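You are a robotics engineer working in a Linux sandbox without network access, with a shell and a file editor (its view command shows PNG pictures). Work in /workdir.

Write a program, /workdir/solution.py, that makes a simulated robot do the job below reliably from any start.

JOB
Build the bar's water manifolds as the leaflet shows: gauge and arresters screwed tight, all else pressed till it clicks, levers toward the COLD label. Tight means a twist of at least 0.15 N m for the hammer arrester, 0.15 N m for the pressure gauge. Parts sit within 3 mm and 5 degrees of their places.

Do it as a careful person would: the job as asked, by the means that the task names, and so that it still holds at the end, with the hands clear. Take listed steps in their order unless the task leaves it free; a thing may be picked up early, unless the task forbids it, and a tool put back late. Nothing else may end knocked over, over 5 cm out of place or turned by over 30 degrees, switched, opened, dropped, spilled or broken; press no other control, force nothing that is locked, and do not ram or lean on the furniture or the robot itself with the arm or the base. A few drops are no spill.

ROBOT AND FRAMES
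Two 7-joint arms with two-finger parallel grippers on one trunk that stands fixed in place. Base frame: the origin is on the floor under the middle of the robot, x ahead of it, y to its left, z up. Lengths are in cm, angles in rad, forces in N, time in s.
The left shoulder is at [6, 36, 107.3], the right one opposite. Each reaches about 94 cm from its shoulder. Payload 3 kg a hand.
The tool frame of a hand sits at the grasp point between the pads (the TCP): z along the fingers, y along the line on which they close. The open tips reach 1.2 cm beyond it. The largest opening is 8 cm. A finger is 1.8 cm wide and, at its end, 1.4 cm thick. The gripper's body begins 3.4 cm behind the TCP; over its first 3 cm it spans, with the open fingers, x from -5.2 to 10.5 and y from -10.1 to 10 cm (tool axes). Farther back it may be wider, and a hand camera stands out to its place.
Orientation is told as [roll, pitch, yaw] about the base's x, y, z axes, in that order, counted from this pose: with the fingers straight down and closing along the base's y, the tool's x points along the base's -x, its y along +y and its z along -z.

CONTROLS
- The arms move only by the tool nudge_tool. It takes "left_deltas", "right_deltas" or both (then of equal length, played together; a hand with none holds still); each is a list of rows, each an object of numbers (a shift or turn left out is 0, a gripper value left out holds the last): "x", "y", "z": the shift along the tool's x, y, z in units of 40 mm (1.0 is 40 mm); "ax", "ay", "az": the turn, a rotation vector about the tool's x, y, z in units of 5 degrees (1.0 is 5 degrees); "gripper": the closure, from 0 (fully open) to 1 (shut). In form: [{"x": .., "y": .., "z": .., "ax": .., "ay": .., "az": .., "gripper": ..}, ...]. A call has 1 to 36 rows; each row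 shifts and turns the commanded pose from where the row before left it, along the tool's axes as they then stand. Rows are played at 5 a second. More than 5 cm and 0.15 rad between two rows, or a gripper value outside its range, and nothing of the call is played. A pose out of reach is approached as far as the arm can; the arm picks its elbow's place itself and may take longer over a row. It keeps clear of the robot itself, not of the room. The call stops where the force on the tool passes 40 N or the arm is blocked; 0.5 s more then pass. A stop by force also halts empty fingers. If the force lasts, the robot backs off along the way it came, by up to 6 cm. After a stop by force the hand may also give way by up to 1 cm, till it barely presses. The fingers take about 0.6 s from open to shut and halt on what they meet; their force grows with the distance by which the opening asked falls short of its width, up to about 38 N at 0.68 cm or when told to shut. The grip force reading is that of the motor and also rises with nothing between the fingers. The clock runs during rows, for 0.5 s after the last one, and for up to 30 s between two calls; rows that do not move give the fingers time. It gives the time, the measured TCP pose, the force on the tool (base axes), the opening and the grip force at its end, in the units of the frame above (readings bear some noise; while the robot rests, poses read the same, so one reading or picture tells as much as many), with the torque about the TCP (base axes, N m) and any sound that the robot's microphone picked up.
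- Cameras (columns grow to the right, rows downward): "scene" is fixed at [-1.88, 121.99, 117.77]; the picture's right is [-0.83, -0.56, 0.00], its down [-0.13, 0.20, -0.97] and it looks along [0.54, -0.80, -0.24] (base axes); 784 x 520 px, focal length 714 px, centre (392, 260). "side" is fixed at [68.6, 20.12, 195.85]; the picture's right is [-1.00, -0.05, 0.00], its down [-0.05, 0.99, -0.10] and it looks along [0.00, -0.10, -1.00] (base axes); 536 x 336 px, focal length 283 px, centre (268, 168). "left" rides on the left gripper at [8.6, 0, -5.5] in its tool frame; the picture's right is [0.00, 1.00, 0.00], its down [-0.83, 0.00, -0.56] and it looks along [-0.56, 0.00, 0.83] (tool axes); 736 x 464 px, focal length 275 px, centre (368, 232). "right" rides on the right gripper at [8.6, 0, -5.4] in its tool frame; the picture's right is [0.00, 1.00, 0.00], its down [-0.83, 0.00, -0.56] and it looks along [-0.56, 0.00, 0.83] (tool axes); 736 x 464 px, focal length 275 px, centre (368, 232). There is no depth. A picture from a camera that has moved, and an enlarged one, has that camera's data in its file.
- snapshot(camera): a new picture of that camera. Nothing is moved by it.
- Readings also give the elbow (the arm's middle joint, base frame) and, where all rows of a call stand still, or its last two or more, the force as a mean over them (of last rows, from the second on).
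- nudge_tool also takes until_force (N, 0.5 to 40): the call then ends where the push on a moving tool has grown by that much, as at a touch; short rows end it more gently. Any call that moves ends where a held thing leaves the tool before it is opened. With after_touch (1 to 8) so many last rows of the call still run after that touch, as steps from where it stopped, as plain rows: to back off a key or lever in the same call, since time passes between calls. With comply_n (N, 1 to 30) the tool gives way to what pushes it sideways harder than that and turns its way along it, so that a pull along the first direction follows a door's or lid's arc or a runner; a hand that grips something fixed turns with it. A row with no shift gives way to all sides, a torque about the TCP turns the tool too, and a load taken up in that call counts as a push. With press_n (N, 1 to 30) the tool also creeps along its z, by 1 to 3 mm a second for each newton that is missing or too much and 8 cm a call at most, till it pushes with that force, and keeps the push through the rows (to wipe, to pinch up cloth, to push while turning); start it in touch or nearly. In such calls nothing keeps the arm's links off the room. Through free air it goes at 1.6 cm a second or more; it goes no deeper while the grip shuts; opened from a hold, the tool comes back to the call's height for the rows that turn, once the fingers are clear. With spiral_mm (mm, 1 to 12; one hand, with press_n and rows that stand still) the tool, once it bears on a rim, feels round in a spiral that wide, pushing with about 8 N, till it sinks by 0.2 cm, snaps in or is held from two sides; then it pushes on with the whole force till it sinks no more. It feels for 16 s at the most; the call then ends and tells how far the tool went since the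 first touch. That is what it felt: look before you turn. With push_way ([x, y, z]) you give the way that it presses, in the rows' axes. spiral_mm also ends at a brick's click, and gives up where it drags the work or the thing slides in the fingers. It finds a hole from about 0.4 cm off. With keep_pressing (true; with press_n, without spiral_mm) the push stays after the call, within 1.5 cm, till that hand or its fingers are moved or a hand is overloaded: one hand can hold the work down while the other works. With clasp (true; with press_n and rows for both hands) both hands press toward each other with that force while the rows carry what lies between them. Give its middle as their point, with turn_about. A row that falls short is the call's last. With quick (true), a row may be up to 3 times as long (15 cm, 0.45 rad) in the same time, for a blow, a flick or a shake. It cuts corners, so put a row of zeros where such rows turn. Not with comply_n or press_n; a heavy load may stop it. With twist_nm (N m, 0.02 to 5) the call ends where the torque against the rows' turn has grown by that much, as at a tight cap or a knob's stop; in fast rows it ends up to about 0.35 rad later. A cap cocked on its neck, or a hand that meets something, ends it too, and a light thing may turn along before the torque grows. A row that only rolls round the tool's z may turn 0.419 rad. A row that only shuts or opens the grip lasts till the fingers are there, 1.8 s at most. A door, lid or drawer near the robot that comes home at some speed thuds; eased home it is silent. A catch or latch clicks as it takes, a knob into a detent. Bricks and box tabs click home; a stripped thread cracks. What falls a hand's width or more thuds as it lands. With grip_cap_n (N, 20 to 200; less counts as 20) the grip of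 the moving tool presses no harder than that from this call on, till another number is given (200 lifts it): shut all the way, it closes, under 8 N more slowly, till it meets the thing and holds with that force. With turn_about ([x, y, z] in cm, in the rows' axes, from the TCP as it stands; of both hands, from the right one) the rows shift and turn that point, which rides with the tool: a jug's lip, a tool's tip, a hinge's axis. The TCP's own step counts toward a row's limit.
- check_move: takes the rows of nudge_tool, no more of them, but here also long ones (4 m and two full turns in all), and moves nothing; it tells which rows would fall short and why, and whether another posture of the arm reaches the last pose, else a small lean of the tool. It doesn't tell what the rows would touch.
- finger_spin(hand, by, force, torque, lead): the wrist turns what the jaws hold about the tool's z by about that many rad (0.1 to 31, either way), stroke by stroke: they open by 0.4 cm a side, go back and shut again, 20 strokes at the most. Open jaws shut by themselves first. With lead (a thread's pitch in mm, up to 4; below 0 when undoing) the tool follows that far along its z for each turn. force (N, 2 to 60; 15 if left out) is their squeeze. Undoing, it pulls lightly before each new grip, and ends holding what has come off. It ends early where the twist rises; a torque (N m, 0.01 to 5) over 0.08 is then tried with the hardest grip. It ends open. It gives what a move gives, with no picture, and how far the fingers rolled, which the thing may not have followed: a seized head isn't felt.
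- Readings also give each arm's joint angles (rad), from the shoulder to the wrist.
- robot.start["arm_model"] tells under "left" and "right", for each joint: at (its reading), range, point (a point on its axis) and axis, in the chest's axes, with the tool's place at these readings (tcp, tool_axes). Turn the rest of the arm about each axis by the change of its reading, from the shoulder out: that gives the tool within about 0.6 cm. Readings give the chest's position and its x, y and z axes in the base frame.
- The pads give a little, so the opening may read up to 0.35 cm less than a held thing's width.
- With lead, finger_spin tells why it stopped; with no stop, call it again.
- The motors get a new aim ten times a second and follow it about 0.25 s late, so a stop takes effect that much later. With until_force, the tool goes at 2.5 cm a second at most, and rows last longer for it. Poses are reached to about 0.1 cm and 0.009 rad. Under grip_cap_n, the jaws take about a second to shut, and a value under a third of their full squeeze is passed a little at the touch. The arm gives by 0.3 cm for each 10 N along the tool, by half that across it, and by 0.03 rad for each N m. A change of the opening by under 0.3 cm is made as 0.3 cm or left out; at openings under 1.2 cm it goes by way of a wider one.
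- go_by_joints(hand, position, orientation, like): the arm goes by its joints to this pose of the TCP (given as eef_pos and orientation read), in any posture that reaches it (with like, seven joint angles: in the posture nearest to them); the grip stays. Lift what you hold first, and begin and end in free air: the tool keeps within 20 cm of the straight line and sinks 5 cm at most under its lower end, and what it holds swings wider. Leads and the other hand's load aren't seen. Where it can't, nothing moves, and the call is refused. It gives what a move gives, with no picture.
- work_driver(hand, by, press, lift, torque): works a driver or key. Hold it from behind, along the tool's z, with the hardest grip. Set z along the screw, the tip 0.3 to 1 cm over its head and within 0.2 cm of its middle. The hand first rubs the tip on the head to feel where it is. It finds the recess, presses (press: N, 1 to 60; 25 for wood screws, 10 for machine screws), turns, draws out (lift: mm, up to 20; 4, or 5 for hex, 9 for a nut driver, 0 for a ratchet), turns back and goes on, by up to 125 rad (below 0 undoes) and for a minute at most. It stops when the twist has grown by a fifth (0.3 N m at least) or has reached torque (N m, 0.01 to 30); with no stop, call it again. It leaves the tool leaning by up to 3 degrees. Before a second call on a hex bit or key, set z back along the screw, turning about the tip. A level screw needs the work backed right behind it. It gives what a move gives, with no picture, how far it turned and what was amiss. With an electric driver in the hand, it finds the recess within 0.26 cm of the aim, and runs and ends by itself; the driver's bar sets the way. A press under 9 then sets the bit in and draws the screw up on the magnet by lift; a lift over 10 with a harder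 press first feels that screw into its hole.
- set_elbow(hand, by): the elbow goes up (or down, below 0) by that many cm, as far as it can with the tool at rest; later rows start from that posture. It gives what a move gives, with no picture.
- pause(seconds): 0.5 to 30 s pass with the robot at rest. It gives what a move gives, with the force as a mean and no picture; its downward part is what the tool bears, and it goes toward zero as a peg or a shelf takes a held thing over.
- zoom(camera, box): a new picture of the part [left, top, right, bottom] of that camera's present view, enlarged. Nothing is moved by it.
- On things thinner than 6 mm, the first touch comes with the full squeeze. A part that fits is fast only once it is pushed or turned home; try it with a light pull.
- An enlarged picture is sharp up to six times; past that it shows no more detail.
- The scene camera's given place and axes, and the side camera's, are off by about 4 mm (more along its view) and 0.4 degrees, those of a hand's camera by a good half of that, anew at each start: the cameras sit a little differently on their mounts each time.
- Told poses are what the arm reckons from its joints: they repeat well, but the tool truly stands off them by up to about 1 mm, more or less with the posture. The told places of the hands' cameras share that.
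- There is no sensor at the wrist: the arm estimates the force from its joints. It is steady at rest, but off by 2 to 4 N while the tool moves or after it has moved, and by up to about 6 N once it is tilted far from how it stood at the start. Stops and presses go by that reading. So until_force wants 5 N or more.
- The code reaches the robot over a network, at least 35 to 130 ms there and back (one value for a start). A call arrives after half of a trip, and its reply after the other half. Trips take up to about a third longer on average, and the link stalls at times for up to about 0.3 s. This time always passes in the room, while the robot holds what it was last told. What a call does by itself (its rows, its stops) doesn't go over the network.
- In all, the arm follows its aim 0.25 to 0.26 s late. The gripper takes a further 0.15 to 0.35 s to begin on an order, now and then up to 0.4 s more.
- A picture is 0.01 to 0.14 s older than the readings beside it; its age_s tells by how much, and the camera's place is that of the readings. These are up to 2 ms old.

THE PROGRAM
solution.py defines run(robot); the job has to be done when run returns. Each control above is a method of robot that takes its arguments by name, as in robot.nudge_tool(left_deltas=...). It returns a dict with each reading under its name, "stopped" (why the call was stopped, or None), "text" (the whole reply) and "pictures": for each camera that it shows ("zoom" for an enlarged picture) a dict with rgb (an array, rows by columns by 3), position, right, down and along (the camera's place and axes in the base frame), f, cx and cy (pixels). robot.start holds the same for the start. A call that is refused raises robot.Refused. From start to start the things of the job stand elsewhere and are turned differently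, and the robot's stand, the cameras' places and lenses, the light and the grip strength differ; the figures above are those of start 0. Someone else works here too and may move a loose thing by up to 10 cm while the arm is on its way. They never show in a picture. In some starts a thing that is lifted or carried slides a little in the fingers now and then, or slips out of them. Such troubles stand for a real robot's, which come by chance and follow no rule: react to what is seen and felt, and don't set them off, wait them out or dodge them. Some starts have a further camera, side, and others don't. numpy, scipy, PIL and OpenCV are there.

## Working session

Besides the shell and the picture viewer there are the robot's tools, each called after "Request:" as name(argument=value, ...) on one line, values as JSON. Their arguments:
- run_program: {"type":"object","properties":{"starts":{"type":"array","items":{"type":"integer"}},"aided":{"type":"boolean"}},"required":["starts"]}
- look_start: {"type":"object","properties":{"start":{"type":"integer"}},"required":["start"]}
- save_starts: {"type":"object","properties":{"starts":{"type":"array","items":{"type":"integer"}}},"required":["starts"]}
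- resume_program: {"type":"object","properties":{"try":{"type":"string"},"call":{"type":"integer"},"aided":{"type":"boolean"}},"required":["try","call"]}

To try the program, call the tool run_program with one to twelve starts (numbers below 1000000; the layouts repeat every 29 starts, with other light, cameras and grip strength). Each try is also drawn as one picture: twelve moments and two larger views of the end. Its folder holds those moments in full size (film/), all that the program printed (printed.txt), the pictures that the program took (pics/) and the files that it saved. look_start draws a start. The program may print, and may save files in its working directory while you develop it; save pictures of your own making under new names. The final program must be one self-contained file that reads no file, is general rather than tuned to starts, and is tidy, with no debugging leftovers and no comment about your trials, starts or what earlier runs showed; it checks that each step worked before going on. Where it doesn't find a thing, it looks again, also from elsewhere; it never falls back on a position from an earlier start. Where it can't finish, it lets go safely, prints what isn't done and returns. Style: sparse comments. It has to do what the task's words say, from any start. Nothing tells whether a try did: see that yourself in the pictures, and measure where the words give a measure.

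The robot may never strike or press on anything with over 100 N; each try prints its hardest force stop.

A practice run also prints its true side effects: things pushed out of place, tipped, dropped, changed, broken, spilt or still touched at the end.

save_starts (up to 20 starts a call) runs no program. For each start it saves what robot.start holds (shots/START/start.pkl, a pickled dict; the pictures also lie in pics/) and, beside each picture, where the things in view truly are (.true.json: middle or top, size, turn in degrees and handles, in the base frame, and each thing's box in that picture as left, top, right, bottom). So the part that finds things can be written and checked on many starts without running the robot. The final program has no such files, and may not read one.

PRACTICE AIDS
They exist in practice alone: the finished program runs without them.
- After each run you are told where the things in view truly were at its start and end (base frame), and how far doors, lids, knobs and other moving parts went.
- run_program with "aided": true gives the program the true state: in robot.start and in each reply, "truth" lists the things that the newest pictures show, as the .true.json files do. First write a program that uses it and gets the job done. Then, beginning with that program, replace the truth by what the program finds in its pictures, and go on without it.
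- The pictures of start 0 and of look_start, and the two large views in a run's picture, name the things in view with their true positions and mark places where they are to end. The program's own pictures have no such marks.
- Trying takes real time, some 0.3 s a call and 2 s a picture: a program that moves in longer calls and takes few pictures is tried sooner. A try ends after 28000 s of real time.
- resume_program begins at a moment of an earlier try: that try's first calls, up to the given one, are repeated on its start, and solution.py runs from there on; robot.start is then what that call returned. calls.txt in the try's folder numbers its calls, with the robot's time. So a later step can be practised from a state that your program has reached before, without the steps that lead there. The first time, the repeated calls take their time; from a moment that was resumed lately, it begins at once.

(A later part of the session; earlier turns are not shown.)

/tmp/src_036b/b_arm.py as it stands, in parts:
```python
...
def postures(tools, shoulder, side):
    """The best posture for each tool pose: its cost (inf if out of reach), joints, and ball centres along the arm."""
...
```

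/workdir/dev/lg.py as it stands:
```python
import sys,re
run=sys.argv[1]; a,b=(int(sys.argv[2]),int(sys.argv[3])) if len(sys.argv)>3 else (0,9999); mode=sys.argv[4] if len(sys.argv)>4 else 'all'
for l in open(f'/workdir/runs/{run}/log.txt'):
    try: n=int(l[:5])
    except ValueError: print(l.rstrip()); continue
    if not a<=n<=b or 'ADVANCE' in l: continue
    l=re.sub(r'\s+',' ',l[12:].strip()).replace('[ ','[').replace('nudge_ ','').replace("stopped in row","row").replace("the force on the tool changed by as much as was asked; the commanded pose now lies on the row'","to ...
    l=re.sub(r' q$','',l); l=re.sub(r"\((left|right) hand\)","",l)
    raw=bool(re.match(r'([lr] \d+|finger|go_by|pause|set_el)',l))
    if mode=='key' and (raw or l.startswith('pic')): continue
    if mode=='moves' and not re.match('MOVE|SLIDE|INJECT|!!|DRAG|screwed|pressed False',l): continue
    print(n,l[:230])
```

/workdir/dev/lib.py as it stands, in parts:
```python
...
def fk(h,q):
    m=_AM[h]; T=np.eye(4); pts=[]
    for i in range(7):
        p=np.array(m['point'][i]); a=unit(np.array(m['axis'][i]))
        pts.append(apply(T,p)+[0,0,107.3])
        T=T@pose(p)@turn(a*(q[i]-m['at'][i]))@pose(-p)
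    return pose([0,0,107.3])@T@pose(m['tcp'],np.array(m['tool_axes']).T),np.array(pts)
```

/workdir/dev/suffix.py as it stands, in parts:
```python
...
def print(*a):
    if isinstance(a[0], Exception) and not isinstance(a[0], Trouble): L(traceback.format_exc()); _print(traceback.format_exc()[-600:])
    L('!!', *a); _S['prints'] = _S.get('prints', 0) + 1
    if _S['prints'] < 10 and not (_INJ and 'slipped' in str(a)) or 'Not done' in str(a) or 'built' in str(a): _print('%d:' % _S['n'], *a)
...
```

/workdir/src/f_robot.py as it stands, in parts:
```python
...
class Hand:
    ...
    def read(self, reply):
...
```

```bash
cd /workdir; cat src/g_plan.py
```

```text
Grip = namedtuple("Grip", "tool width cost fits skew slack", defaults=(False, 0, 1.5))
Move = namedtuple("Move", "hand part grasp held grip goal cost")
LEANS = (0, 12, 24, 36, 42, 48, 54, 60, 66, 72, 90, 105, 120, 132)
SPINS = np.arange(24) * 15 * DEG
DOWNWARD = pose(R=DOWN)
EXTRA_MOVE = 1.0
# Places along a part's axis where it can be pinched, and its width there.
SHAFTS = {"arrester": ((0.8, 2, 3.3, 4.1, 4.9, 6, 7.2), 2.52), "valve": ((-2.9, 2.9), 2.45),
          "stub": ((0.6, 2, 3.3, 4.6, 6), 1.56)}


def hull_points(solids, pitch):
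    points = np.vstack([scan(solids, np.eye(4), pitch, [X, -X, Y, -Y, Z])[0]] + [s.v for s in solids])
    return points[np.unique(np.round(points / pitch * 1.5), axis=0, return_index=True)[1]]


FINGER = hull_points([box((-0.9, 0, -0.7), (0.9, 1.45, 1.2), HIDDEN), box((-1.1, 0.4, -3.4), (1.1, 2.6, -2.4), HIDDEN),
                      box((-1, 0.3, -2.4), (1, 2.0, -1.3), HIDDEN)], 0.7)
BODY = hull_points([block([(3, 10.2, -11), (2.6, 10.2, -6), (1.9, 10.2, -3.4)], HIDDEN),
                    box((-5.25, -1.6, -8.1), (-3.1, 1.6, -4.4), HIDDEN), box((-2, -11, -16), (2, 11, -11), HIDDEN),
                    lathe([(4.6, -17), (4.6, -11)], HIDDEN, sides=12), box((3, -0.8, -10), (8, 0.8, -7), HIDDEN),
                    block([(0.95, 1.3, -1.35), (0.95, 1.3, 1.35)], HIDDEN, pose((9.35, 0, -6.63), rot(Y * 56 * DEG)))],
                   1.3)


def finger_points(openings):
    one = FINGER + np.reshape(openings, (-1, 1, 1)) / 2 * Y
    return np.concatenate([one, one * (1, -1, 1)], 1)


def opening(grip):
    return min(8, grip.width / np.cos(grip.skew) + 2.6 * abs(np.tan(grip.skew)) + grip.slack)


def clear_of(kind, G, width):
    """Whether the hand at G touches the part nowhere but between its pads."""
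    points = apply(G, np.vstack([*finger_points([width + 0.25, width + 1.5]), BODY]))
    return not any((points @ s.n.T < s.d + 0.08).all(1).any() for s in SOLIDS[kind])


def grasps(at, spins, leans, height, lying):
    """Tool poses on a round handle along z; lying is how high its axis is when it lies on the bench."""
    for spin, lean, side in product(spins, [a * DEG for a in leans], (1, -1)):
        if lean or side > 0:
            c, s = np.cos(lean), np.sin(lean)
            ahead = max(1.2 * c + 0.9 * s, 1.0)
            off = max(0, 1.2 * s + 0.9 * abs(c) + 0.22 - lying) * (lean > 20 * DEG)
            yield at @ turn(Z * spin) @ pose((side * off, 0, height(ahead))) @ turn(Y * side * lean) @ DOWNWARD, lean


def pinch(rest, handle, yaw, roll, pitch, width):
    """The tool, open to that width, as low over a handle of a lying part as the bench allows."""
    R = rot(Z * yaw) @ rot(X * roll) @ rot(Y * pitch) @ DOWN
    up, handle = rot(Z * yaw) @ rot(X * roll) @ Z, apply(rest, handle)
    low = apply(pose(handle, R), finger_points([width])[0])[:, 2].min()
    return inv(rest) @ pose(handle + up * (0.2 - low) / up[2], R)


def valve_grips():
    for end in np.eye(4), turn(Y * np.pi):
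        for spin in -14 * DEG, 14 * DEG:
            for G, _ in grasps(end, (spin, spin + np.pi), LEANS[2:], lambda ahead: 1.85 + ahead, 1.25):
                if G[1, 2] > 0:
                    yield Grip(G, 2.45, 0.3)
        for spin, back in product(np.arange(-2, 3) * 15 * DEG, (0, 1)):
            for G, lean in grasps(end, [spin + np.pi * (back - 0.5)], LEANS[:4], lambda _: 2.35, 9):
                yield Grip(G, 2.45, spin ** 2 + lean, not lean and not back and end[2, 2] > 0)
    for rest, side, pitch in product(RESTS["valve"][1:3], (1, -1), range(-50, 51, 10)):
        yield Grip(pinch(rest, (0, 0, 0), side * np.pi / 2, 0, pitch * DEG, 7.6), 6.1, 0.6)


def manifold_grips(kind, middle, clamps):
    for x in OUTLETS:
        cost, close = ((x - middle) / 4) ** 2, abs(x - middle) < 3.5
        for G, lean in grasps(pose(X * x), (np.pi / 2, -np.pi / 2), LEANS, lambda ahead: 4.15 + ahead, 1.8):
            for out, back in (0, 0), (0.4, 0), (0.8, 0), (0.4, 0.5), (0.8, 0.5):
                moved = shifted(G, (0, -back * np.sign(G[1, 2]), out))
                if clear_of(kind, moved, 1.57):
                    yield Grip(moved, 1.57, cost + out + 2 * back, close and lean < 0.5)
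                    break
        spins = [s for s in SPINS[::2] if abs(np.cos(s)) > 0.1]
        for G, lean in grasps(pose(X * x), spins, LEANS[:3], lambda _: 5.4, 9):
            yield Grip(G, 1.57, cost + 0.4, close and lean < 0.5)
    for x, width in [(x, 3.85) for x in clamps] + [(x, 2.84) for x in (-2.75, 2.75) if x not in clamps]:
        at = pose((x, 0, 2.15 if width < 3 else 1.92)) @ ALONG_X @ turn(Z * np.pi / 2)
        for G, _ in grasps(at, (0, np.pi), range(54, 127, 12), lambda _: 0, 1.8):
            yield Grip(G, width, ((x - middle) / 5) ** 2 + 0.3)


def round_grips(kind, width, lying, top, lower, most):
    for G, lean in grasps(np.eye(4), [0], LEANS, lambda _: top, lying):
        yield Grip(G, width, lean * (lean <= most), lean <= most)
    for height, diameter in lower:
        for G, _ in grasps(np.eye(4), [0], LEANS[5:], lambda _: height, lying):
            if clear_of(kind, G, diameter + 0.3):
                yield Grip(G, diameter, 0.3)


@lru_cache
def far_grips(family):
    """Less sure grips on a lying part: narrow, rolled, or skew, so that the closing fingers swing the part."""
    heights, width = SHAFTS.get(family, ((), 0))
    ways = [(0, 0, 1.5), (0, 0, 0.6), (8, 0, 1.5), (8, 0, 0.6), (15, 0, 1.5)]
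    ways += [(0, 20, 1.2), (8, 20, 1.2), (0, 35, 1.2), (0, 45, 1.2), (0, 52, 1.2)] * (family != "valve")
    found, pitches = [], {s * a for a in (0, 10, 20, 30, 36, 40, 44, 48, 54) for s in (1, -1)}
    for z, pitch, (roll, skew, slack), rest in product(heights, pitches, ways, RESTS.get(family, [])[1:3]):
        overhang = (1.8 + width * np.sin(skew * DEG)) / np.cos(skew * DEG) / 2 - 0.3
        for r, s, yaw in set(product((roll, -roll), (skew, -skew), (0, np.pi))):
            if not skew or overhang < z < 8.2 - overhang:
                grip = Grip(None, width, 2.5 + roll / 6 + skew / 12 - slack, False, s * DEG, slack)
                found.append(grip._replace(tool=pinch(rest, Z * z, yaw, r * DEG, pitch * DEG, opening(grip))))
    return found


def handles(part):
    """Where the fingers can close on the part as it lies: (middle, closing direction, width)."""
    if part.family == "manifold":
        shafts = [(pose((x, 0, 2.15)) @ ALONG_X, 3.0) for x in np.arange(14.4, part.cloud[:, 0].min() + 0.5, -1.8)]
        shafts += [(pose((x, 0, 5.4)), 1.57) for x in OUTLETS]
    else:
        heights, width = SHAFTS.get(part.family, ((2.6,), 4.6))
        shafts = [(pose(Z * z), width) for z in heights]
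    for at, width in shafts:
        middle, axis = (part.T @ at)[:3, 3], (part.T @ at)[:3, 2]
        for spin in np.arange(28) * np.pi / 14:
            yield middle, rot(axis * spin) @ unit(np.cross(axis, Z + 1e-6 * X)), width
    for way in (1, -1) if part.family == "valve" else ():
        yield part.T[:3, 3], way * part.T[:3, 2], 6.1


def free_grips(part):
    """Grips for a part that lies anyhow; bite is how far the pads reach past the handle's middle."""
    back, centre = inv(part.T), part.middle()
    for middle, y, width in handles(part):
        if abs(y[2]) < 0.45:
            x = unit(np.cross(Z, y))
            R, cost = np.c_[x, y, np.cross(x, y)], 3 + 3 * abs(y[2]) + ((middle - centre) ** 2).sum() / 16
            for pitch, bite in product(np.arange(-60, 61, 12) * DEG, (1.0, 0.65, 0.3)):
                lift = 1.2 * np.cos(pitch) + 0.9 * abs(np.sin(pitch)) - bite
                G = back @ pose(middle - lift * R[:, 2], R @ rot(Y * pitch))
                yield from (Grip(G, width, cost + 2.5 - bite - slack, slack=slack) for slack in (1.5, 0.6))


GRIPS = {"cold manifold": list(manifold_grips("cold manifold", 0, (-8.8, 8.8))),
         "hot manifold": list(manifold_grips("hot manifold", 3.3, (-2.75, 8.8))),
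         "valve": list(valve_grips()),
         "stub": list(round_grips("hot stub", 1.82, 0.82, 7.6, [(4.2, 1.56), (1.6, 1.56)], 0.25)),
         "arrester": list(round_grips("arrester", 2.52, 1.28, 6.6, [(4.6, 2.52), (2.8, 2.52)], 0)),
         "gauge": list(round_grips("gauge", 4.5, 2.3, 2.9, [(-0.15, 2.4)], 0))}
GRIPS["board"] = [g._replace(tool=SEATS[row + " manifold"][0] @ g.tool) for row in ROWS
                  for g in GRIPS["cold manifold"] if g.fits]


class Ground:
    """The heights of what stands on the bench, each widened by a choice of margins (cm)."""
    LO, SHAPE, CELL = np.array([10.0, -90.0]), (460, 740), 0.25

    def __init__(self, things):
        top, self.maps = np.full(self.SHAPE, BENCH, np.float32), {}
        for thing in things:
            points = apply(thing.T, thing.cloud)
            np.maximum.at(top.reshape(-1), self.index(points), points[:, 2].astype(np.float32))
        for k in range(1, 35):
            top = cv2.dilate(top, cv2.getStructuringElement(cv2.MORPH_RECT if k % 2 else cv2.MORPH_CROSS, (3, 3)))
            if k * self.CELL in (0.25, 0.75, 1.5, 2.5, 3.5, 6.5, 8.5):
                self.maps[k * self.CELL] = top

    @classmethod
    def index(cls, points):
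        cells = ((points[..., :2] - cls.LO) / cls.CELL).astype(np.int32)
        return np.clip(cells[..., 0], 0, cls.SHAPE[0] - 1) * cls.SHAPE[1] + np.clip(cells[..., 1], 0, cls.SHAPE[1] - 1)

    def top(self, points, margin):
        return self.maps[margin].reshape(-1)[self.index(points)]

    def room(self, points, margin):
        return (points[..., 2] - self.top(points, margin)).min(-1)

    def arm_room(self, balls):
        return np.minimum(self.room(balls, 3.5) - 6, self.room(balls, 6.5) - 3)


def rate(hand, tools, openings, ground, bare):
    """The cost of each tool pose: inf where it is out of reach or meets something (the fingers: something on bare)."""
    cost, openings = np.full(len(tools), np.inf), np.broadcast_to(openings, len(tools))
    within = np.flatnonzero(np.linalg.norm(tools[:, :3, 3] - 20.7 * tools[:, :3, 2] - hand.shoulder, axis=1) < 81)
    for i in np.array_split(within, len(within) // 400 + 1):
        tips = apply_each(tools[i], finger_points(openings[i]))
        fits = bare.room(tips, 0.25) > 0.1
        i, tight = i[fits], bare.room(tips[fits], 0.75) < 0
        body = apply_each(tools[i], BODY)
        fits = ground.room(body, 0.75) > 0.45
        i, tight = i[fits], 0.6 * tight[fits] + 0.4 * np.clip(1.5 - ground.room(body[fits], 1.5), 0, 2)
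        strain, _, balls = postures(tools[i], hand.shoulder, hand.side)
        room = ground.arm_room(balls)
        crowded = 0.3 * np.clip(6 - ground.room(balls, 8.5), 0, 3) + 4 * np.maximum(0, 0.6 - room)
        cost[i] = np.where(room > 0, strain + tight + crowded, np.inf)
    return cost + 0.8 * (1 - tools[:, 2, 2] ** 2) + 6 * np.maximum(0, 0.62 + tools[:, 2, 2])


def variants(part):
    """The poses that a part may be taken to have; a lying round part is turned as in its rest first."""
    T, axis = part.T, part.T[:3, 2]
    if part.family not in ROUND:
        return [T]
    if abs(axis[2]) > 0.8:
        return [T @ turn(Z * spin) for spin in SPINS]
    level = pose(T[:3, 3], np.c_[np.cross(unit(np.cross(Z, axis)), axis), unit(np.cross(Z, axis)), axis])
    return [level, level @ turn(Z * np.pi)]


def layings(part):
    """The ways to lay the part on its side."""
    rests = RESTS[part.family][1:3]
    return [rests[0], rests[0] @ turn(Z * np.pi)] if part.family in ROUND else rests


def grips(part):
    return GRIPS.get(part.kind) or GRIPS[part.family]


def sensible(tools):
    return (tools[..., 2, 2] < -0.3) & (np.abs(tools[..., 2, 1]) < 0.3)


def rated(part, pairs, hands, things):
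    """Those of these (pose of the part, grip) that a hand can take, as moves without a goal, cheapest first."""
    bare, ground, found = Ground(things), Ground(things + [part]), []
    options = [Move(None, part, nudged(T @ g.tool, np.r_[0, 0, 0, Z * g.skew]), inv(g.tool), g, None, g.cost)
               for T, g in pairs]
    for hand in hands if options else ():
        costs = rate(hand, np.array([m.grasp for m in options]), [opening(m.grip) for m in options], ground, bare)
        found += [m._replace(hand=hand, cost=m.cost + c) for m, c in zip(options, costs) if c < np.inf]
    return sorted(found, key=lambda m: m.cost)


def free_holds(part, some, hands, things, count):
    found = rated(part, [(part.T, g) for g in some], hands, things)
    return list(islice((m for m in found if clear_of(part.kind, m.grip.tool, m.grip.width)), count))


def holds(part, hands, things, anyhow=False):
    """The ways to take hold of the part and lift it, cheapest first."""
    def usable(poses, some):
        return rated(part, [(T, g) for T, g in product(poses, some) if sensible(T @ g.tool)], hands, things)

    found = usable(variants(part), grips(part))
    if not any(m.cost < 2.5 for m in found) and abs(part.T[2, 2]) < 0.8:
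        found += usable(variants(part)[:1], far_grips(part.family))
    if anyhow and not any(m.cost < 4 for m in found):
        part_as_laid = part.at(variants(part)[0])
        some = [g for g in free_grips(part_as_laid) if g.cost < 7 and sensible(part_as_laid.T @ g.tool)]
        found += [m._replace(part=part) for m in free_holds(part_as_laid, some, hands, things, 150)]
    return sorted(found, key=lambda m: m.cost)


def moves(options, goals, costs, ground):
    """The best move to each of the goals that has one, cheapest first."""
    goals, costs = np.reshape(goals, (-1, 4, 4)), np.ravel(costs)
    best, tried, worked = [None] * len(goals), set(), []
    for option in options:
        tools, key = goals @ inv(option.held), (option.hand, id(option.grip))
        i = np.flatnonzero(sensible(tools) & (costs < np.inf))
        if len(i) and key not in tried and worked.count(option.hand) < 6:
            tried.add(key)
            total = rate(option.hand, tools[i], option.grip.width + option.grip.slack, ground, ground)
            total += option.cost + costs[i]
            total += 0.15 * np.arccos(np.clip(tools[i, :3, 0] @ option.grasp[:3, 0], -1, 1))
            worked += [option.hand] * int(total.min() < np.inf)
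            for k, cost in zip(i, total):
                if cost < (best[k].cost if best[k] else np.inf):
                    best[k] = option._replace(goal=goals[k], cost=cost)
    return sorted(filter(None, best), key=lambda m: m.cost)


def brink(part, area):
    """For each cell: the danger that the part, let fall there, leaves the bench."""
    inward = ndimage.distance_transform_edt(area) - ndimage.distance_transform_edt(~area)
    rolls = part.family in ("arrester", "stub")
    return np.maximum(0, (18 if rolls else 9) - inward.reshape(-1) * Ground.CELL) ** 2 / 50


def as_it_hangs(part):
    return pose(Z * (part.T[2, 3] - apply(part.T, part.cloud)[:, 2].min()), part.T[:3, :3])


def spots(part, rests, ground, area, merit, count=16):
    """Poses (place by turn) in which the part can rest on free bench inside area, and their costs."""
    free = area & (ground.maps[0.25] < BENCH + 0.1)
    space = (ndimage.distance_transform_edt(free) * Ground.CELL).reshape(-1)
    cells = np.argwhere(free[::8, ::8]) * 8 * Ground.CELL + Ground.LO
    cells = np.c_[cells, np.full(len(cells), BENCH)]
    turned = [turn(Z * yaw) @ rest for rest in rests for yaw in SPINS]
    turned = [shifted(T, -part.at(T).middle() * (1, 1, 0)) for T in turned]
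    room = np.array([space[Ground.index(cells[:, None] + apply(T, part.probes[::4]))].min(1) for T in turned]).T
    cost = np.where(room > 1.2, 0.05 * np.maximum(0, 6 - room) ** 2, np.inf)
    cost += (merit(cells) + 0.7 * brink(part, area)[Ground.index(cells)])[:, None]
    rank, chosen = cost.min(1), []
    while len(chosen) < count and rank.min() < np.inf:
        chosen.append(rank.argmin())
        rank[np.linalg.norm(cells - cells[chosen[-1]], axis=1) < 6] = np.inf
    return np.reshape([[shifted(T, cells[i]) for T in turned] for i in chosen], (-1, len(turned), 4, 4)), cost[chosen]


def distances(hand, points):
    return np.linalg.norm(points[..., :2] - hand.shoulder[:2], axis=-1)


class Route:
    """The ways from the bench to some seats, for one part among things that stay where they are."""

    def __init__(self, part, seats, hands, things, area):
        self.part, self.hands, self.things, self.ground, self.area = part, hands, things, Ground(things), area
        self.seats = np.array([T @ turn(Z * a) for T in seats for a in (SPINS if part.family in ROUND else [0])])
        last = [(rate(hand, self.seats @ g.tool, opening(g), self.ground, self.ground).min() + g.cost, hand, g)
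                for hand, g in product(hands, grips(part)) if g.fits]
        self.last = sorted((f for f in last if f[0] < np.inf), key=lambda f: f[0])

    def places(self, options, rests, count):
        def merit(cells):
            reach = [np.min([np.maximum(0, np.abs(distances(h, cells) - 60) - 10) for h in hands or self.hands], 0)
                     for hands in ({m.hand for m in options}, {f[1] for f in self.last[:6]})]
            come, go = (np.linalg.norm(cells - p, axis=1) for p in (self.part.middle(), self.seats[:, :3, 3].mean(0)))
            return 0.1 * sum(reach) + 0.01 * (come + go) + 0.1 * np.maximum(0, 24 - go)

        return spots(self.part, rests, self.ground, self.area, merit, count if options else 0)

    def onward(self, goals, ways):
        """For each goal, the cost of going on from there by the best of these (cost, hand, grip)."""
        best = np.full(goals.shape[:-2], np.inf)
        for cost, hand, grip in ways:
            tools = goals @ grip.tool
            i = sensible(tools)
            best[i] = np.minimum(best[i], cost + rate(hand, tools[i], opening(grip), self.ground, self.ground))
        return best

    def direct(self, options):
        fitting = {(hand, id(grip)) for _, hand, grip in self.last}
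        options = [m for m in options if (m.hand, id(m.grip)) in fitting]
        return moves(options, self.seats, np.zeros(len(self.seats)), self.ground)[:1]

    def upright(self, options, count=16):
        """The best move that stands the part where it can be taken to a seat."""
        goals, costs = self.places(options, RESTS[self.part.family][:1], count)
        onward = self.onward(goals, [f for hand in self.hands for f in [f for f in self.last if f[1] is hand][:5]])
        if self.part.family in ROUND:
            onward = onward.min(1, keepdims=True)
        return moves(options, goals, costs + onward + EXTRA_MOVE, self.ground)[:1]

    def lying(self, options):
        """The best move that lays the part where it can be stood up."""
        goals, costs = self.places(options, layings(self.part), 10)
        raising = [g for g in grips(self.part) if g.cost < 0.7 and -0.7 < g.tool[2, 2] < -0.45]
        if self.part.family in ROUND:
            raising += [g._replace(tool=turn(Z * np.pi) @ g.tool) for g in raising]
        onward = self.onward(goals, [(g.cost, hand, g) for hand, g in product(self.hands, raising)])
        found = [m for m in moves(options, goals, costs + onward, self.ground) if not near(m.goal, self.part.T, 4, 40)]
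        for move in found[:4]:
            for then in self.upright(holds(self.part.at(move.goal), self.hands, self.things), 8):
                return [move._replace(cost=move.cost + then.cost)]
        return []

    def best(self, options):
        """The first move of the cheapest way to a seat."""
        found = []
        for way, enough in (self.direct, 4), (self.upright, 7), (self.lying, 0):
            found = sorted(found + way(options), key=lambda m: m.cost)
            if found and found[0].cost < enough:
                break
        return found[:1]

    def roomy(self, options):
        """Moves that leave the part, resting in any way, well clear of other things; those with a way on first."""
        space = clearances(self.things)

        def merit(cells):
            reach = np.min([np.abs(distances(hand, cells) - 60) for hand in self.hands], 0)
            return 0.1 * np.maximum(0, reach - 10) + 0.4 * np.maximum(0, 14 - space[Ground.index(cells)])

        rests = RESTS[self.part.family][::3] + layings(self.part)
        found = moves(options, *spots(self.part, rests, self.ground, self.area, merit), self.ground)
        if options and not found:
            rests = [as_it_hangs(self.part.at(options[0].grasp @ options[0].held))]
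            return [], moves(options, *spots(self.part, rests, self.ground, self.area, merit), self.ground)
        for move in found[:80:10]:
            for then in self.best(holds(self.part.at(move.goal), self.hands, self.things)):
                return [move._replace(cost=move.cost + then.cost + EXTRA_MOVE)], found
        return [], found

    def aside(self, options):
        """The best move that leaves the part on free bench."""
        return self.upright(options) or self.lying(options) or sum(self.roomy(options), [])[:1]


def inner_area(points):
    """The convex hull of the points less a margin, as a mask like Ground's."""
    cells = ((points[:, :2] - Ground.LO) / Ground.CELL).astype(np.int32)
    hull = cv2.fillConvexPoly(np.zeros(Ground.SHAPE, np.uint8), cv2.convexHull(cells[:, ::-1].copy()), 1)
    return ndimage.distance_transform_edt(hull) * Ground.CELL > 3


def clearances(things):
    return (ndimage.distance_transform_edt(Ground(things).maps[0.25] < BENCH + 0.1) * Ground.CELL).reshape(-1)


def berth(board, rack, hands, fixed, loose, area):
    """How the board has to be shifted for the rack's hand to reach all outlets, and for any hand all nipples."""
    shifts = np.array([(x, y, 0.0) for x in range(-26, 9, 2) for y in range(-24, 25, 2)])
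    outlets, nipples = (apply(board.T, [T[:3, 3] for kind in kinds for T in SEATS[kind]]) + shifts[:, None]
                        for kinds in (("cold stub", "hot stub"), ("arrester", "gauge")))
    hand = min(hands, key=lambda h: distances(h, rack.T[:3, 3]))
    reach = np.maximum(distances(hand, outlets).max(1), np.min([distances(h, nipples) for h in hands], 0).max(1))
    length = np.linalg.norm(shifts, axis=1)
    if reach[length.argmin()] < 77.5:
        return np.zeros(3)
    plate = apply(board.T, [(x, y, 0) for x in np.linspace(-18, 18, 19) for y in np.linspace(-8.5, 8.5, 7)])
    sweep = Ground.index(plate + shifts[:, None, None] * np.linspace(0, 1, 9)[:, None, None])
    space = clearances(fixed)[sweep].min(2)
    cost = 0.5 * np.maximum(0, reach - 75) + 0.04 * length + 0.3 * np.maximum(0, 5 - space[:, -1])
    cost += sum(0.4 * (clearances([t])[sweep].min((1, 2)) < 2.5) for t in loose)
    core = apply(board.T, list(product((-13, 13), (-4, 4), [0]))) + shifts[:, None]
    safe = area.reshape(-1)[Ground.index(core)].all(1) & (space.min(1) > np.minimum(2.5, space[:, 0] - 0.3))
    return shifts[np.where(safe & (length > 3) | (length == 0), cost, np.inf).argmin()]


def pushes(part, way):
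    """Poses of the tool with its shut fingertips just behind the part."""
    points, axis = apply(part.T, part.cloud), part.T[:3, 0 if part.family == "manifold" else 2]
    low = points[points[:, 2] < points[:, 2].min() + 2.6]
    rear = low[low @ way < (low @ way).min() + 0.3].mean(0)
    for aside, quarter, pitch in product((0, -0.7, 0.7), range(4), np.arange(-2, 3) * 18 * DEG):
        tip = rear - 2.3 * way + aside * np.cross(Z, way)
        lift = 1.2 * np.cos(pitch) + 0.9 * abs(np.sin(pitch)) - 0.35
        yield tool(tip + Z * lift, heading(axis) + quarter * np.pi / 2, pitch)


def slides(part, hands, things, area):
    """Moves that draw or push a part that can't be lifted to a freer or nearer place, best first."""
    bare, ground, points = Ground(things), Ground(things + [part]), apply(part.T, part.cloud[::4])
    axis, lengths = part.T[:3, 0 if part.family == "manifold" else 2], np.arange(0, 17, 2)
    pulls, danger, found = free_holds(part, free_grips(part), hands, things, 8), brink(part, area), []
    for way in (rot(Z * (heading(axis) + spin)) @ X for spin in SPINS):
        shifts = lengths[:, None] * way
        cells, middles = Ground.index(points + shifts[:, None]), part.middle() + shifts
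        caught = np.mean(bare.maps[0.25].reshape(-1)[cells] > points[:, 2] + 0.3, 1)
        risk = danger[Ground.index(middles)]
        safe = area.reshape(-1)[Ground.index(middles)] | (risk <= risk[0])
        free = np.logical_and.accumulate(safe & (caught < caught[0] + 0.04))
        plight = np.clip(bare.maps[3.5].reshape(-1)[cells] - points[:, 2].min(), 0, 4).mean(1) + 0.03 * lengths
        plight += 0.2 * np.maximum(0, np.min([distances(hand, middles) for hand in hands], 0) - 74)
        plight += 0.3 * risk
        if not (free & (plight < plight[0] - 0.1)).any():
            continue
        shoves = [Move(hand, part, T, inv(T) @ part.T, Grip(None, 0, 0, slack=0), None, 3)
                  for T in pushes(part, way) for hand in hands]
        for hand in hands:
            ways = [m for m in pulls + shoves if m.hand is hand]
            tools, gaps = np.array([m.grasp for m in ways]), np.array([opening(m.grip) for m in ways])
            strain = np.where(gaps > 0, 0, rate(hand, tools, 0, ground, ground) + 3)
            for shift, gain in zip(shifts[free][1:], (plight[0] - plight)[free][1:]):
                i = np.flatnonzero(strain < np.inf)
                strain[i] = np.maximum(strain[i], rate(hand, pose(shift) @ tools[i], gaps[i], bare, bare))
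                found += [ways[k]._replace(goal=shifted(part.T, shift), cost=0.1 * strain[k] - gain)
                          for k in np.argsort(strain)[:3] if strain[k] < np.inf and gain > 0.1]
    return sorted(found, key=lambda m: m.cost)


def detour(hand, part, start, end, things, area):
    """Up to two corners on the level way along which a dropped part would come to the least harm."""
    cells = np.indices(Ground.SHAPE).reshape(2, -1).T * Ground.CELL + Ground.LO
    hazard = 1 + brink(part, area) + 0.5 * np.maximum(0, np.abs(distances(hand, cells) - 60) - 17)
    hazard += 3 * np.clip(1 - clearances(things) / 5, 0, 1)
    hazard += 3 * (Ground(things).maps[1.5].reshape(-1) > BENCH + 4.5)
    nodes = np.vstack([start, end, np.argwhere(area[::20, ::20]) * 20 * Ground.CELL + Ground.LO])
    legs = nodes[None] - nodes[:, None]
    along = nodes[:, None, None] + legs[:, :, None] * np.linspace(0, 1, 24)[:, None]
    length = np.linalg.norm(legs, axis=-1)
    cost = hazard[Ground.index(along)].mean(-1) * length + 4 * (length > 0)
    return nodes[list(np.unravel_index((cost[0, :, None] + cost + cost[1]).argmin(), cost.shape))]


def spread(T):
    """A tool pose as place, lean (a level rotation vector) and yaw."""
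    axis = np.cross(-Z, T[:3, 2])
    lean = axis * np.arccos(np.clip(-T[2, 2], -1, 1)) / (np.linalg.norm(axis) + 1e-9)
    return np.r_[T[:3, 3], lean, heading(-rot(-lean) @ T[:3, 0])]


def path(hand, goal, ground, points, corners=()):
    """Poses that take the tool (and these points of it) up, across above everything, and down to the goal.

    A load goes more slowly than an empty hand, and no higher than it has to.
    """
    ends = np.array([spread(hand.aim), spread(goal)])
    for end, roll in zip(ends, (hand.joints[6], postures(goal[None], hand.shoulder, hand.side)[1][0, 6])):
        natural = hand.side * roll + heading(end[:3] - hand.shoulder)
        end[6] = natural + wrap(end[6] - natural)
    corners = np.vstack([ends[0, :2], *corners, ends[1, :2]])
    run = np.r_[0, np.cumsum(np.linalg.norm(np.diff(corners, axis=0), axis=1) + 1e-6)]
    pace, slope, lowest = (2.5, 1.5, 1.2) if hand.load else (4, 0, 10 if run[-1] > 5 else 3)
    change = ends[1] - ends[0]
    count = int(max(np.hypot(run[-1], change[2]) / pace, np.linalg.norm(change[3:]) / 0.125)) + 2
    line = np.linspace(*ends, count)
    line[:, :2] = np.transpose([np.interp(np.linspace(0, run[-1], count), run, c) for c in corners.T])
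    line = np.array([pose(v[:3], rot(v[3:6]) @ rot(Z * v[6]) @ DOWN) for v in line])
    ramp = slope * np.maximum(0, np.abs(np.arange(count) - np.arange(count)[:, None]) - 1)
    for _ in range(12):
        cost, _, balls = postures(line, hand.shoulder, hand.side)
        body = apply_each(line, points)
        top = ground.top(body, 2.5)
        room = (body[..., 2] - np.maximum(top + 2 * (top > BENCH), BENCH + lowest)).min(1)
        room = np.minimum(room, np.where(cost < np.inf, ground.arm_room(balls) - 1.5, 0))
        if room.min() > -0.05 and cost.max() < np.inf:
            break
        line[:, 2, 3] = np.maximum(line[:, 2, 3], (np.where(room < 0, line[:, 2, 3] - room, 0) - ramp).max(1))
        out = (line[:, :3, 3] - hand.shoulder) * (1, 1, 0)
        out = unit(out) * np.sign(np.linalg.norm(out, axis=1) - 58)[:, None]
        line[:, :3, 3] -= out * ndimage.maximum_filter1d((cost == np.inf) * (room.min() > -0.05), 3)[:, None]
    rises, sinks = (abs(a[2, 3] - b[2, 3]) > 0.5 for a, b in ((hand.aim, line[0]), (goal, line[-1])))
    return [line[0]] * 2 * int(rises) + list(line[1:]) + [line[-1], goal] * int(sinks) + [goal]
```

```bash
cd /workdir; cat dev/lib.py; grep -l leant runs/*/log.txt; grep -n "leant" runs/*/log.txt | cut -c1-330; sed -n 1,5p runs/043_start89/calls.txt | cut -c1-300; ls runs/043_start89 | head -20
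```

```text
import sys,glob,os,pickle,json,time
for _f in sorted(glob.glob('/workdir/src/*.py')):
    exec(compile(open(_f).read(),_f,'exec'))
from PIL import Image
np.set_printoptions(precision=2,suppress=True,linewidth=170)
def tl(p,yaw=0,pitch=0,roll=0): return pose(p,rot(Z*yaw*DEG)@rot(Y*pitch*DEG)@rot(X*roll*DEG)@DOWN)
_AM=pickle.load(open('/workdir/shots/0/start.pkl','rb'))['arm_model']
def fk(h,q):
    m=_AM[h]; T=np.eye(4); pts=[]
    for i in range(7):
        p=np.array(m['point'][i]); a=unit(np.array(m['axis'][i]))
        pts.append(apply(T,p)+[0,0,107.3])
        T=T@pose(p)@turn(a*(q[i]-m['at'][i]))@pose(-p)
    return pose([0,0,107.3])@T@pose(m['tcp'],np.array(m['tool_axes']).T),np.array(pts)
runs/025_start20/log.txt
runs/043_start89/log.txt
runs/025_start20/log.txt:394: 268  935.8       nudge_ l 7 {'until_force': 5} [70.43, 37.61, 80.32] F [-1.6, -1.5, -0.9] w 2.36 q   {'the left forearm leant on something, up to 6 N': ''} STOP stopped in row 7 (left hand): the force on the tool changed by as much as was asked; the commanded pose now lies on the row's line, as far 
runs/043_start89/log.txt:419: 293  902.1       nudge_ l 4 {'until_force': 10} [60.71, 33.99, 81.37] F [-1.5, -0.6, -0.3] w 2.37 q   {'the left forearm leant on something, up to 38 N': ''} 
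runs/043_start89/log.txt:420: 294  903.3       nudge_ l 10 {'until_force': 5} [60.87, 33.93, 81.21] F [-1.5, -1.4, -0.8] w 2.37 q [ 0.89  1.47 -1.06  1.21  0.25  1.89 -0.95]  {'the left forearm leant on something, up to 47 N': ''} STOP stopped in row 4 (left hand): the arm was blocked (forearm on something outside); the commande
1 2.5 s nudge_tool
2 4.7 s nudge_tool
3 4.8 s snapshot
4 7.0 s nudge_tool
5 7.1 s snapshot
calls.txt
end.pkl
film
film.png
found.pkl
log.txt
meas.pkl
pics
printed.txt
solution.py
state_107.pkl
state_120.pkl
state_135.pkl
state_148.pkl
state_161.pkl
state_176.pkl
state_193.pkl
state_206.pkl
state_222.pkl
state_236.pkl
```

```bash
cd /workdir; python dev/lg.py 043_start89 150 300 all | grep -E "MOVE|q \[|leant|go_by" | cut -c1-220 | head -70
```

```text
152 r 9 {uf: 9} [61.75, -56.47, 75.66] F [-1.4, 0.7, 1.3] w 4.0 q [-0.46 0.85 -0.06 1.67 0.74 1.17 0.57]
156 r 34 [60.14, -54.42, 82.12] F [-0.4, -0.3, -1.2] w 2.5 q [-0.85 0.93 0.49 1.48 0.09 1.52 -2.52]
161 MOVE right arrester [60.04 -53.96 78.12] -> [64.87 -18.48 80.4 ] lean 0>0 skew 0 cost 0.1
162 r 36 [60.01, -53.96, 85.57] F [0.5, -2.2, 1.7] w 8.0 q [-0.12 0.4 -0.2 2.15 0.14 0.61 1.15]
165 r 9 {uf: 9} [60.04, -54.13, 80.6] F [1.0, 0.0, 2.4] w 4.0 q [-0.14 0.51 -0.17 2.13 0.18 0.51 1.12]
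169 r 18 [64.77, -18.41, 89.83] F [1.6, 0.7, 0.3] w 2.56 q [0.32 0.41 -0.03 1.98 0.02 0.75 1.51]
172 r 13 {uf: 6} [64.74, -18.55, 87.72] F [0.9, -0.7, 2.0] w 2.56 q [0.32 0.45 -0.03 1.98 0.02 0.71 1.5 ] STOP row 8 : touchs line, as far along as t
176 MOVE left hot valve [55.95 48.03 77.05] -> [71.56 -0.33 83.45] lean 0>0 skew 0 cost 0.2
177 r 14 [61.97, -64.0, 106.93] F [-0.6, -0.4, 0.7] w 7.94 q [-0.1 0.26 -0.4 1.76 0.11 1.15 -0.54]
178 l 14 [56.09, 48.37, 84.39] F [-0.1, 0.9, 1.1] w 8.0 q [1.04 0.95 -1.27 2.24 1.19 0.98 0.31]
181 l 9 {uf: 9} [56.01, 48.37, 79.36] F [-1.0, 1.5, 0.8] w 4.0 q [0.96 1.01 -1.15 2.22 1.3 0.93 0.24]
185 l 29 [71.7, -0.27, 89.4] F [-0.3, 1.2, -1.3] w 2.5 q [1.1 1.12 -1. 1.22 0.93 1.26 0.2 ]
188 l 17 {uf: 6} [71.53, -0.46, 86.91] F [0.2, 1.7, -3.2] w 2.5 q [1.1 1.14 -0.97 1.23 0.93 1.22 0.19] STOP row 11 : touchs line, as far along as t
193 MOVE left cold valve [52.76 29.62 75.18] -> [56.07 28.26 77.05] lean 24>66 skew 0 cost 4.7
194 l 14 [50.8, 27.06, 80.59] F [-0.6, 0.5, 1.2] w 8.0 q [1.73 1.07 -1.15 2.47 1.24 0.56 0.63]
197 l 9 {uf: 9} [50.89, 27.05, 75.65] F [-0.4, 1.3, 0.7] w 4.0 q [1.64 1.13 -1. 2.4 1.36 0.49 0.59]
201 l 18 [56.52, 28.26, 81.78] F [-1.9, -0.6, -1.0] w 2.37 q [0.57 1.2 -0.72 1.19 0.54 2.15 -0.25]
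206 MOVE left cold valve [56.02 27.97 77.05] -> [63.54 -1.04 83.45] lean 0>0 skew 0 cost 0.2
207 l 18 [56.06, 28.29, 84.37] F [-1.7, 1.9, 0.6] w 7.97 q [1.43 0.88 -1.25 2.28 1.16 0.92 0.71]
210 l 9 {uf: 9} [56.16, 28.27, 79.41] F [-0.1, 0.2, 0.8] w 3.97 q [1.33 0.94 -1.11 2.25 1.25 0.87 0.62]
214 l 19 [63.44, -1.03, 89.29] F [-1.1, 1.4, -0.7] w 2.5 q [1.36 0.94 -1.02 1.61 0.88 1.11 0.16]
217 l 17 {uf: 6} [63.55, -1.06, 86.89] F [-0.4, 1.0, -2.5] w 2.5 q [1.34 0.98 -0.99 1.6 0.89 1.07 0.17] STOP row 11 : touchs line, as far along as t
222 MOVE left hot valve [48.41 19.68 75.18] -> [54. 22.27 77.05] lean 42>48 skew 0 cost 4.5
223 l 19 [48.02, 22.93, 80.54] F [-0.3, 1.5, -1.6] w 8.0 q [1.21 0.57 -1.03 2.54 1.77 1.11 0.52]
226 l 9 {uf: 9} [48.04, 23.05, 75.68] F [0.7, 1.4, -1.5] w 4.0 q [1.1 0.72 -0.91 2.48 1.89 1.17 0.45]
230 l 36 [53.98, 22.46, 81.71] F [-1.4, 0.2, -1.7] w 2.4 q [0.8 0.83 -0.74 1.79 0.75 1.6 -2.85]
236 MOVE right hot valve [53.98 21.93 77.05] -> [71.93 -5.98 83.45] lean 0>0 skew 0 cost 0.5
237 l 28 [61.94, 64.03, 106.97] F [-0.3, 0.2, -0.5] w 8.0 q [0.65 0.89 -1.53 1.7 0.9 1.46 -1. ]
238 r 26 [53.97, 22.29, 84.58] F [1.5, -1.8, 0.6] w 7.94 q [0.71 0.94 0.25 1.24 -0.24 0.99 -1.1 ]
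241 r 9 {uf: 9} [54.08, 22.29, 79.35] F [-0.2, -0.2, 2.3] w 3.94 q [0.72 1.03 0.24 1.2 -0.26 0.93 -1.1 ]
245 r 22 [71.92, -6.01, 89.19] F [-0.1, -0.4, -0.4] w 2.5 q [0.47 0.74 -0.05 1.43 0.04 0.97 -0.19]
248 r 17 {uf: 6} [71.87, -5.92, 86.99] F [0.4, 0.2, 1.3] w 2.5 q [0.46 0.77 -0.04 1.45 0.05 0.92 -0.19] STOP row 10 : touchs line, as far along as
253 MOVE left cold valve [56.71 37.91 75.18] -> [57.93 32.26 77.05] lean 18>72 skew 0 cost 5.2
254 r 19 [61.83, -63.9, 107.33] F [0.8, -1.1, 0.2] w 8.0 q [-0.11 0.25 -0.39 1.76 0.1 1.15 -0.52]
255 l 14 [53.6, 37.42, 80.65] F [-0.3, 1.2, 1.0] w 8.0 q [1.44 1.07 -1.21 2.46 1.78 0.73 -0.84]
258 l 9 {uf: 9} [53.75, 37.34, 75.61] F [-0.4, 1.3, 0.5] w 4.0 q [1.35 1.14 -1.07 2.39 1.93 0.71 -0.92]
262 l 14 [58.34, 32.46, 81.62] F [-0.4, -0.1, -3.0] w 2.4 q [0.38 1.3 -0.83 1.13 0.97 2.33 0.03]
267 MOVE left cold valve [58.01 32.02 77.05] -> [63.99 -6.51 83.45] lean 0>0 skew 0 cost 0.5
268 l 14 [57.89, 32.16, 84.45] F [-0.4, 1.4, 0.7] w 8.0 q [1.4 1.15 -1.36 2.22 1.33 1.15 0.58]
271 l 9 {uf: 9} [58.1, 32.25, 79.38] F [-1.2, 1.5, 0.2] w 4.0 q [1.34 1.2 -1.25 2.19 1.43 1.1 0.52]
275 l 23 [64.15, -6.44, 89.49] F [-0.8, 0.6, -0.4] w 2.5 q [1.38 1.15 -1.16 1.4 1.06 1.28 -0.29]
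278 l 17 {uf: 6} [63.94, -6.58, 86.93] F [-0.2, 1.0, -2.0] w 2.5 q [1.38 1.18 -1.14 1.41 1.1 1.25 -0.32] STOP row 10 : touchs line, as far along as t
283 MOVE left cold valve [72.81 20.08 75.18] -> [60.24 34.14 77.05] lean 18>72 skew 0 cost 5.9
284 l 13 [69.63, 20.36, 80.53] F [-1.4, 0.4, 0.3] w 8.0 q [1.28 1.19 -1.1 1.88 1.49 0.75 -0.55]
287 l 9 {uf: 9} [69.75, 20.22, 75.68] F [-0.3, 1.5, 0.9] w 4.0 q [1.22 1.24 -1.01 1.82 1.55 0.69 -0.57]
291 l 17 [60.62, 33.98, 81.71] F [-0.9, -1.0, -0.3] w 2.37 q [0.91 1.46 -1.07 1.24 0.25 1.89 -0.96]
293 l 4 {uf: 10} [60.71, 33.99, 81.37] F [-1.5, -0.6, -0.3] w 2.37 q {'the left forearm leant on something, up to 38 N': ''}
294 l 10 {uf: 5} [60.87, 33.93, 81.21] F [-1.5, -1.4, -0.8] w 2.37 q [0.89 1.47 -1.06 1.21 0.25 1.89 -0.95] {'the left forearm leant on something, up to 47 N': ''} STOP row 4 : the arm was blocked (forearm on something o
300 MOVE left cold valve [59.99 35.96 77.05] -> [64.31 -12.03 83.45] lean 0>0 skew 0 cost 0.7
```

```bash
cd /workdir; cat > /tmp/q.py <<'E'
exec(open('/workdir/dev/lib.py').read())
import re
for h,q in (('left',[0.89,1.47,-1.06,1.21,0.25,1.89,-0.95]),('left',[1.34,1.2,-1.25,2.19,1.43,1.1,0.52]),('left',[0.65,0.89,-1.53,1.7,0.9,1.46,-1.])):
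    T,p=fk(h,q); print(T[:3,3]); print(p)
    c,qq,b=postures(T[None],np.array([6,36,107.3]),1); print(c,qq); print(b[0])
E
python /tmp/q.py; python dev/lg.py 043_start89 0 180 all | grep -E " l .*q \[|go_by" | cut -c1-160 | head -40
```

```text
[60.9  34.12 81.18]
[[  6.    36.   107.3 ]
 [  6.    36.   107.3 ]
 [ 25.79  11.57 110.48]
 [ 31.63  15.78 106.47]
 [ 68.35  16.2   92.55]
 [ 68.35  16.2   92.55]
 [ 67.53  27.34  84.35]]
[0.09] [[ 0.28  1.1  -0.04  1.19 -0.54  1.98 -0.45]]
[[ 73.92  24.25  98.15]
 [ 70.1   19.17  95.24]
 [ 66.28  14.08  92.32]
 [ 64.03  24.89 105.2 ]
 [ 58.57  17.62 101.04]
 [ 53.96  23.   109.69]
 [ 48.1   24.4  114.94]
 [ 42.23  25.79 120.2 ]
 [ 76.61  18.04  88.69]
 [ 72.63  22.11  86.79]]
[57.96 32.25 79.42]
[[  6.    36.   107.3 ]
 [  6.    36.   107.3 ]
 [ 12.74   7.33 118.75]
 [ 20.57   8.2  116.32]
 [ 51.5   26.14 100.08]
 [ 51.5   26.14 100.08]
 [ 57.93  32.22  89.42]]
[0.] [[ 0.08  0.44 -0.01  2.31 -0.    0.39  1.35]]
[[ 49.67  39.82 100.13]
 [ 49.14  32.85 100.1 ]
 [ 48.6   25.87 100.07]
 [ 44.92  38.14 111.2 ]
 [ 44.16  28.17 111.16]
 [ 40.71  33.41 120.42]
 [ 37.65  33.62 127.8 ]
 [ 34.59  33.82 135.19]
 [ 57.9   32.16 103.12]
 [ 57.92  32.18  97.12]]
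[ 61.98  63.89 107.  ]
[[  6.    36.   107.3 ]
 [  6.    36.   107.3 ]
 [ 25.55  21.14 127.19]
 [ 30.7   27.57 126.92]
 [ 57.17  56.57 127.72]
 [ 57.17  56.57 127.72]
 [ 61.97  63.92 117.  ]]
[0.] [[-0.57  0.24  0.12  1.76 -0.03  1.14 -0.45]]
[[ 51.    66.49 127.67]
 [ 54.01  60.17 127.7 ]
 [ 57.01  53.85 127.72]
 [ 41.99  60.01 132.65]
 [ 46.29  50.98 132.69]
 [ 35.91  51.6  136.81]
 [ 29.33  48.48 140.13]
 [ 22.75  45.36 143.44]
 [ 61.95  63.97 130.7 ]
 [ 61.95  63.95 124.7 ]]
6 l 28 [80.04, 15.93, 104.04] F [0.6, 0.9, 0.2] w 8.0 q [-0.01 0.52 0.33 1.62 -0.54 0.56 -2.51]
8 l 9 [81.98, 46.05, 104.24] F [1.0, 0.6, -1.2] w 8.0 q [-0.53 0.53 0.46 1.64 -0.28 0.51 -3.12]
10 l 27 [62.02, 63.95, 107.02] F [0.9, -0.4, -0.8] w 8.0 q [-0.44 0.23 -0.03 1.76 0. 1.14 -0.47]
26 l 31 [68.42, -6.47, 90.1] F [0.4, 0.1, 0.0] w 8.0 q [0.17 0.79 0.53 1.53 -0.59 0.7 -2.74]
28 l 23 [65.09, -1.58, 89.39] F [-0.3, 0.5, -0.1] w 8.0 q [0.5 0.67 0.09 1.57 -0.07 0.92 -0.43]
30 l 14 [63.31, -8.41, 89.34] F [0.8, 1.5, -0.9] w 8.0 q [0.78 0.75 -0.16 1.43 0.13 0.97 1.11]
32 l 15 [82.33, 3.62, 80.69] F [1.5, 0.1, -0.8] w 8.0 q [0.28 1.1 0.16 1.16 0.01 0.48 -0.37]
35 l 9 {uf: 9} [82.17, 3.7, 75.74] F [0.6, 0.6, 0.6] w 4.0 q [0.29 1.22 0.16 1.09 0. 0.45 -0.38]
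39 l 23 [56.34, 48.15, 81.66] F [0.5, -1.9, -1.8] w 2.37 q [-0.09 1.05 -0.1 1.21 -0.12 2.01 -0.2 ]
45 l 13 [61.99, 63.89, 107.14] F [-0.8, 1.5, 0.0] w 8.0 q [-0.31 0.24 -0.16 1.76 0.04 1.15 -0.49]
63 l 15 [75.17, 34.45, 80.84] F [0.8, 1.3, 0.0] w 8.0 q [-0.33 0.76 0.38 1.88 0.53 0.19 -1.27]
66 l 10 {uf: 9} [75.25, 34.55, 75.84] F [0.3, 1.8, -0.5] w 3.04 q [-0.35 0.89 0.41 1.82 0.52 0.12 -1.32]
70 l 28 [53.55, -9.86, 81.01] F [0.8, 1.8, -3.6] w 1.54 q [2.04 1.55 -1.16 1.93 0.6 0.34 -1.89]
76 l 28 [62.13, 63.95, 107.12] F [1.4, 1.4, -0.3] w 8.0 q [0.62 0.7 -1.38 1.71 0.7 1.34 -0.89]
178 l 14 [56.09, 48.37, 84.39] F [-0.1, 0.9, 1.1] w 8.0 q [1.04 0.95 -1.27 2.24 1.19 0.98 0.31]
```

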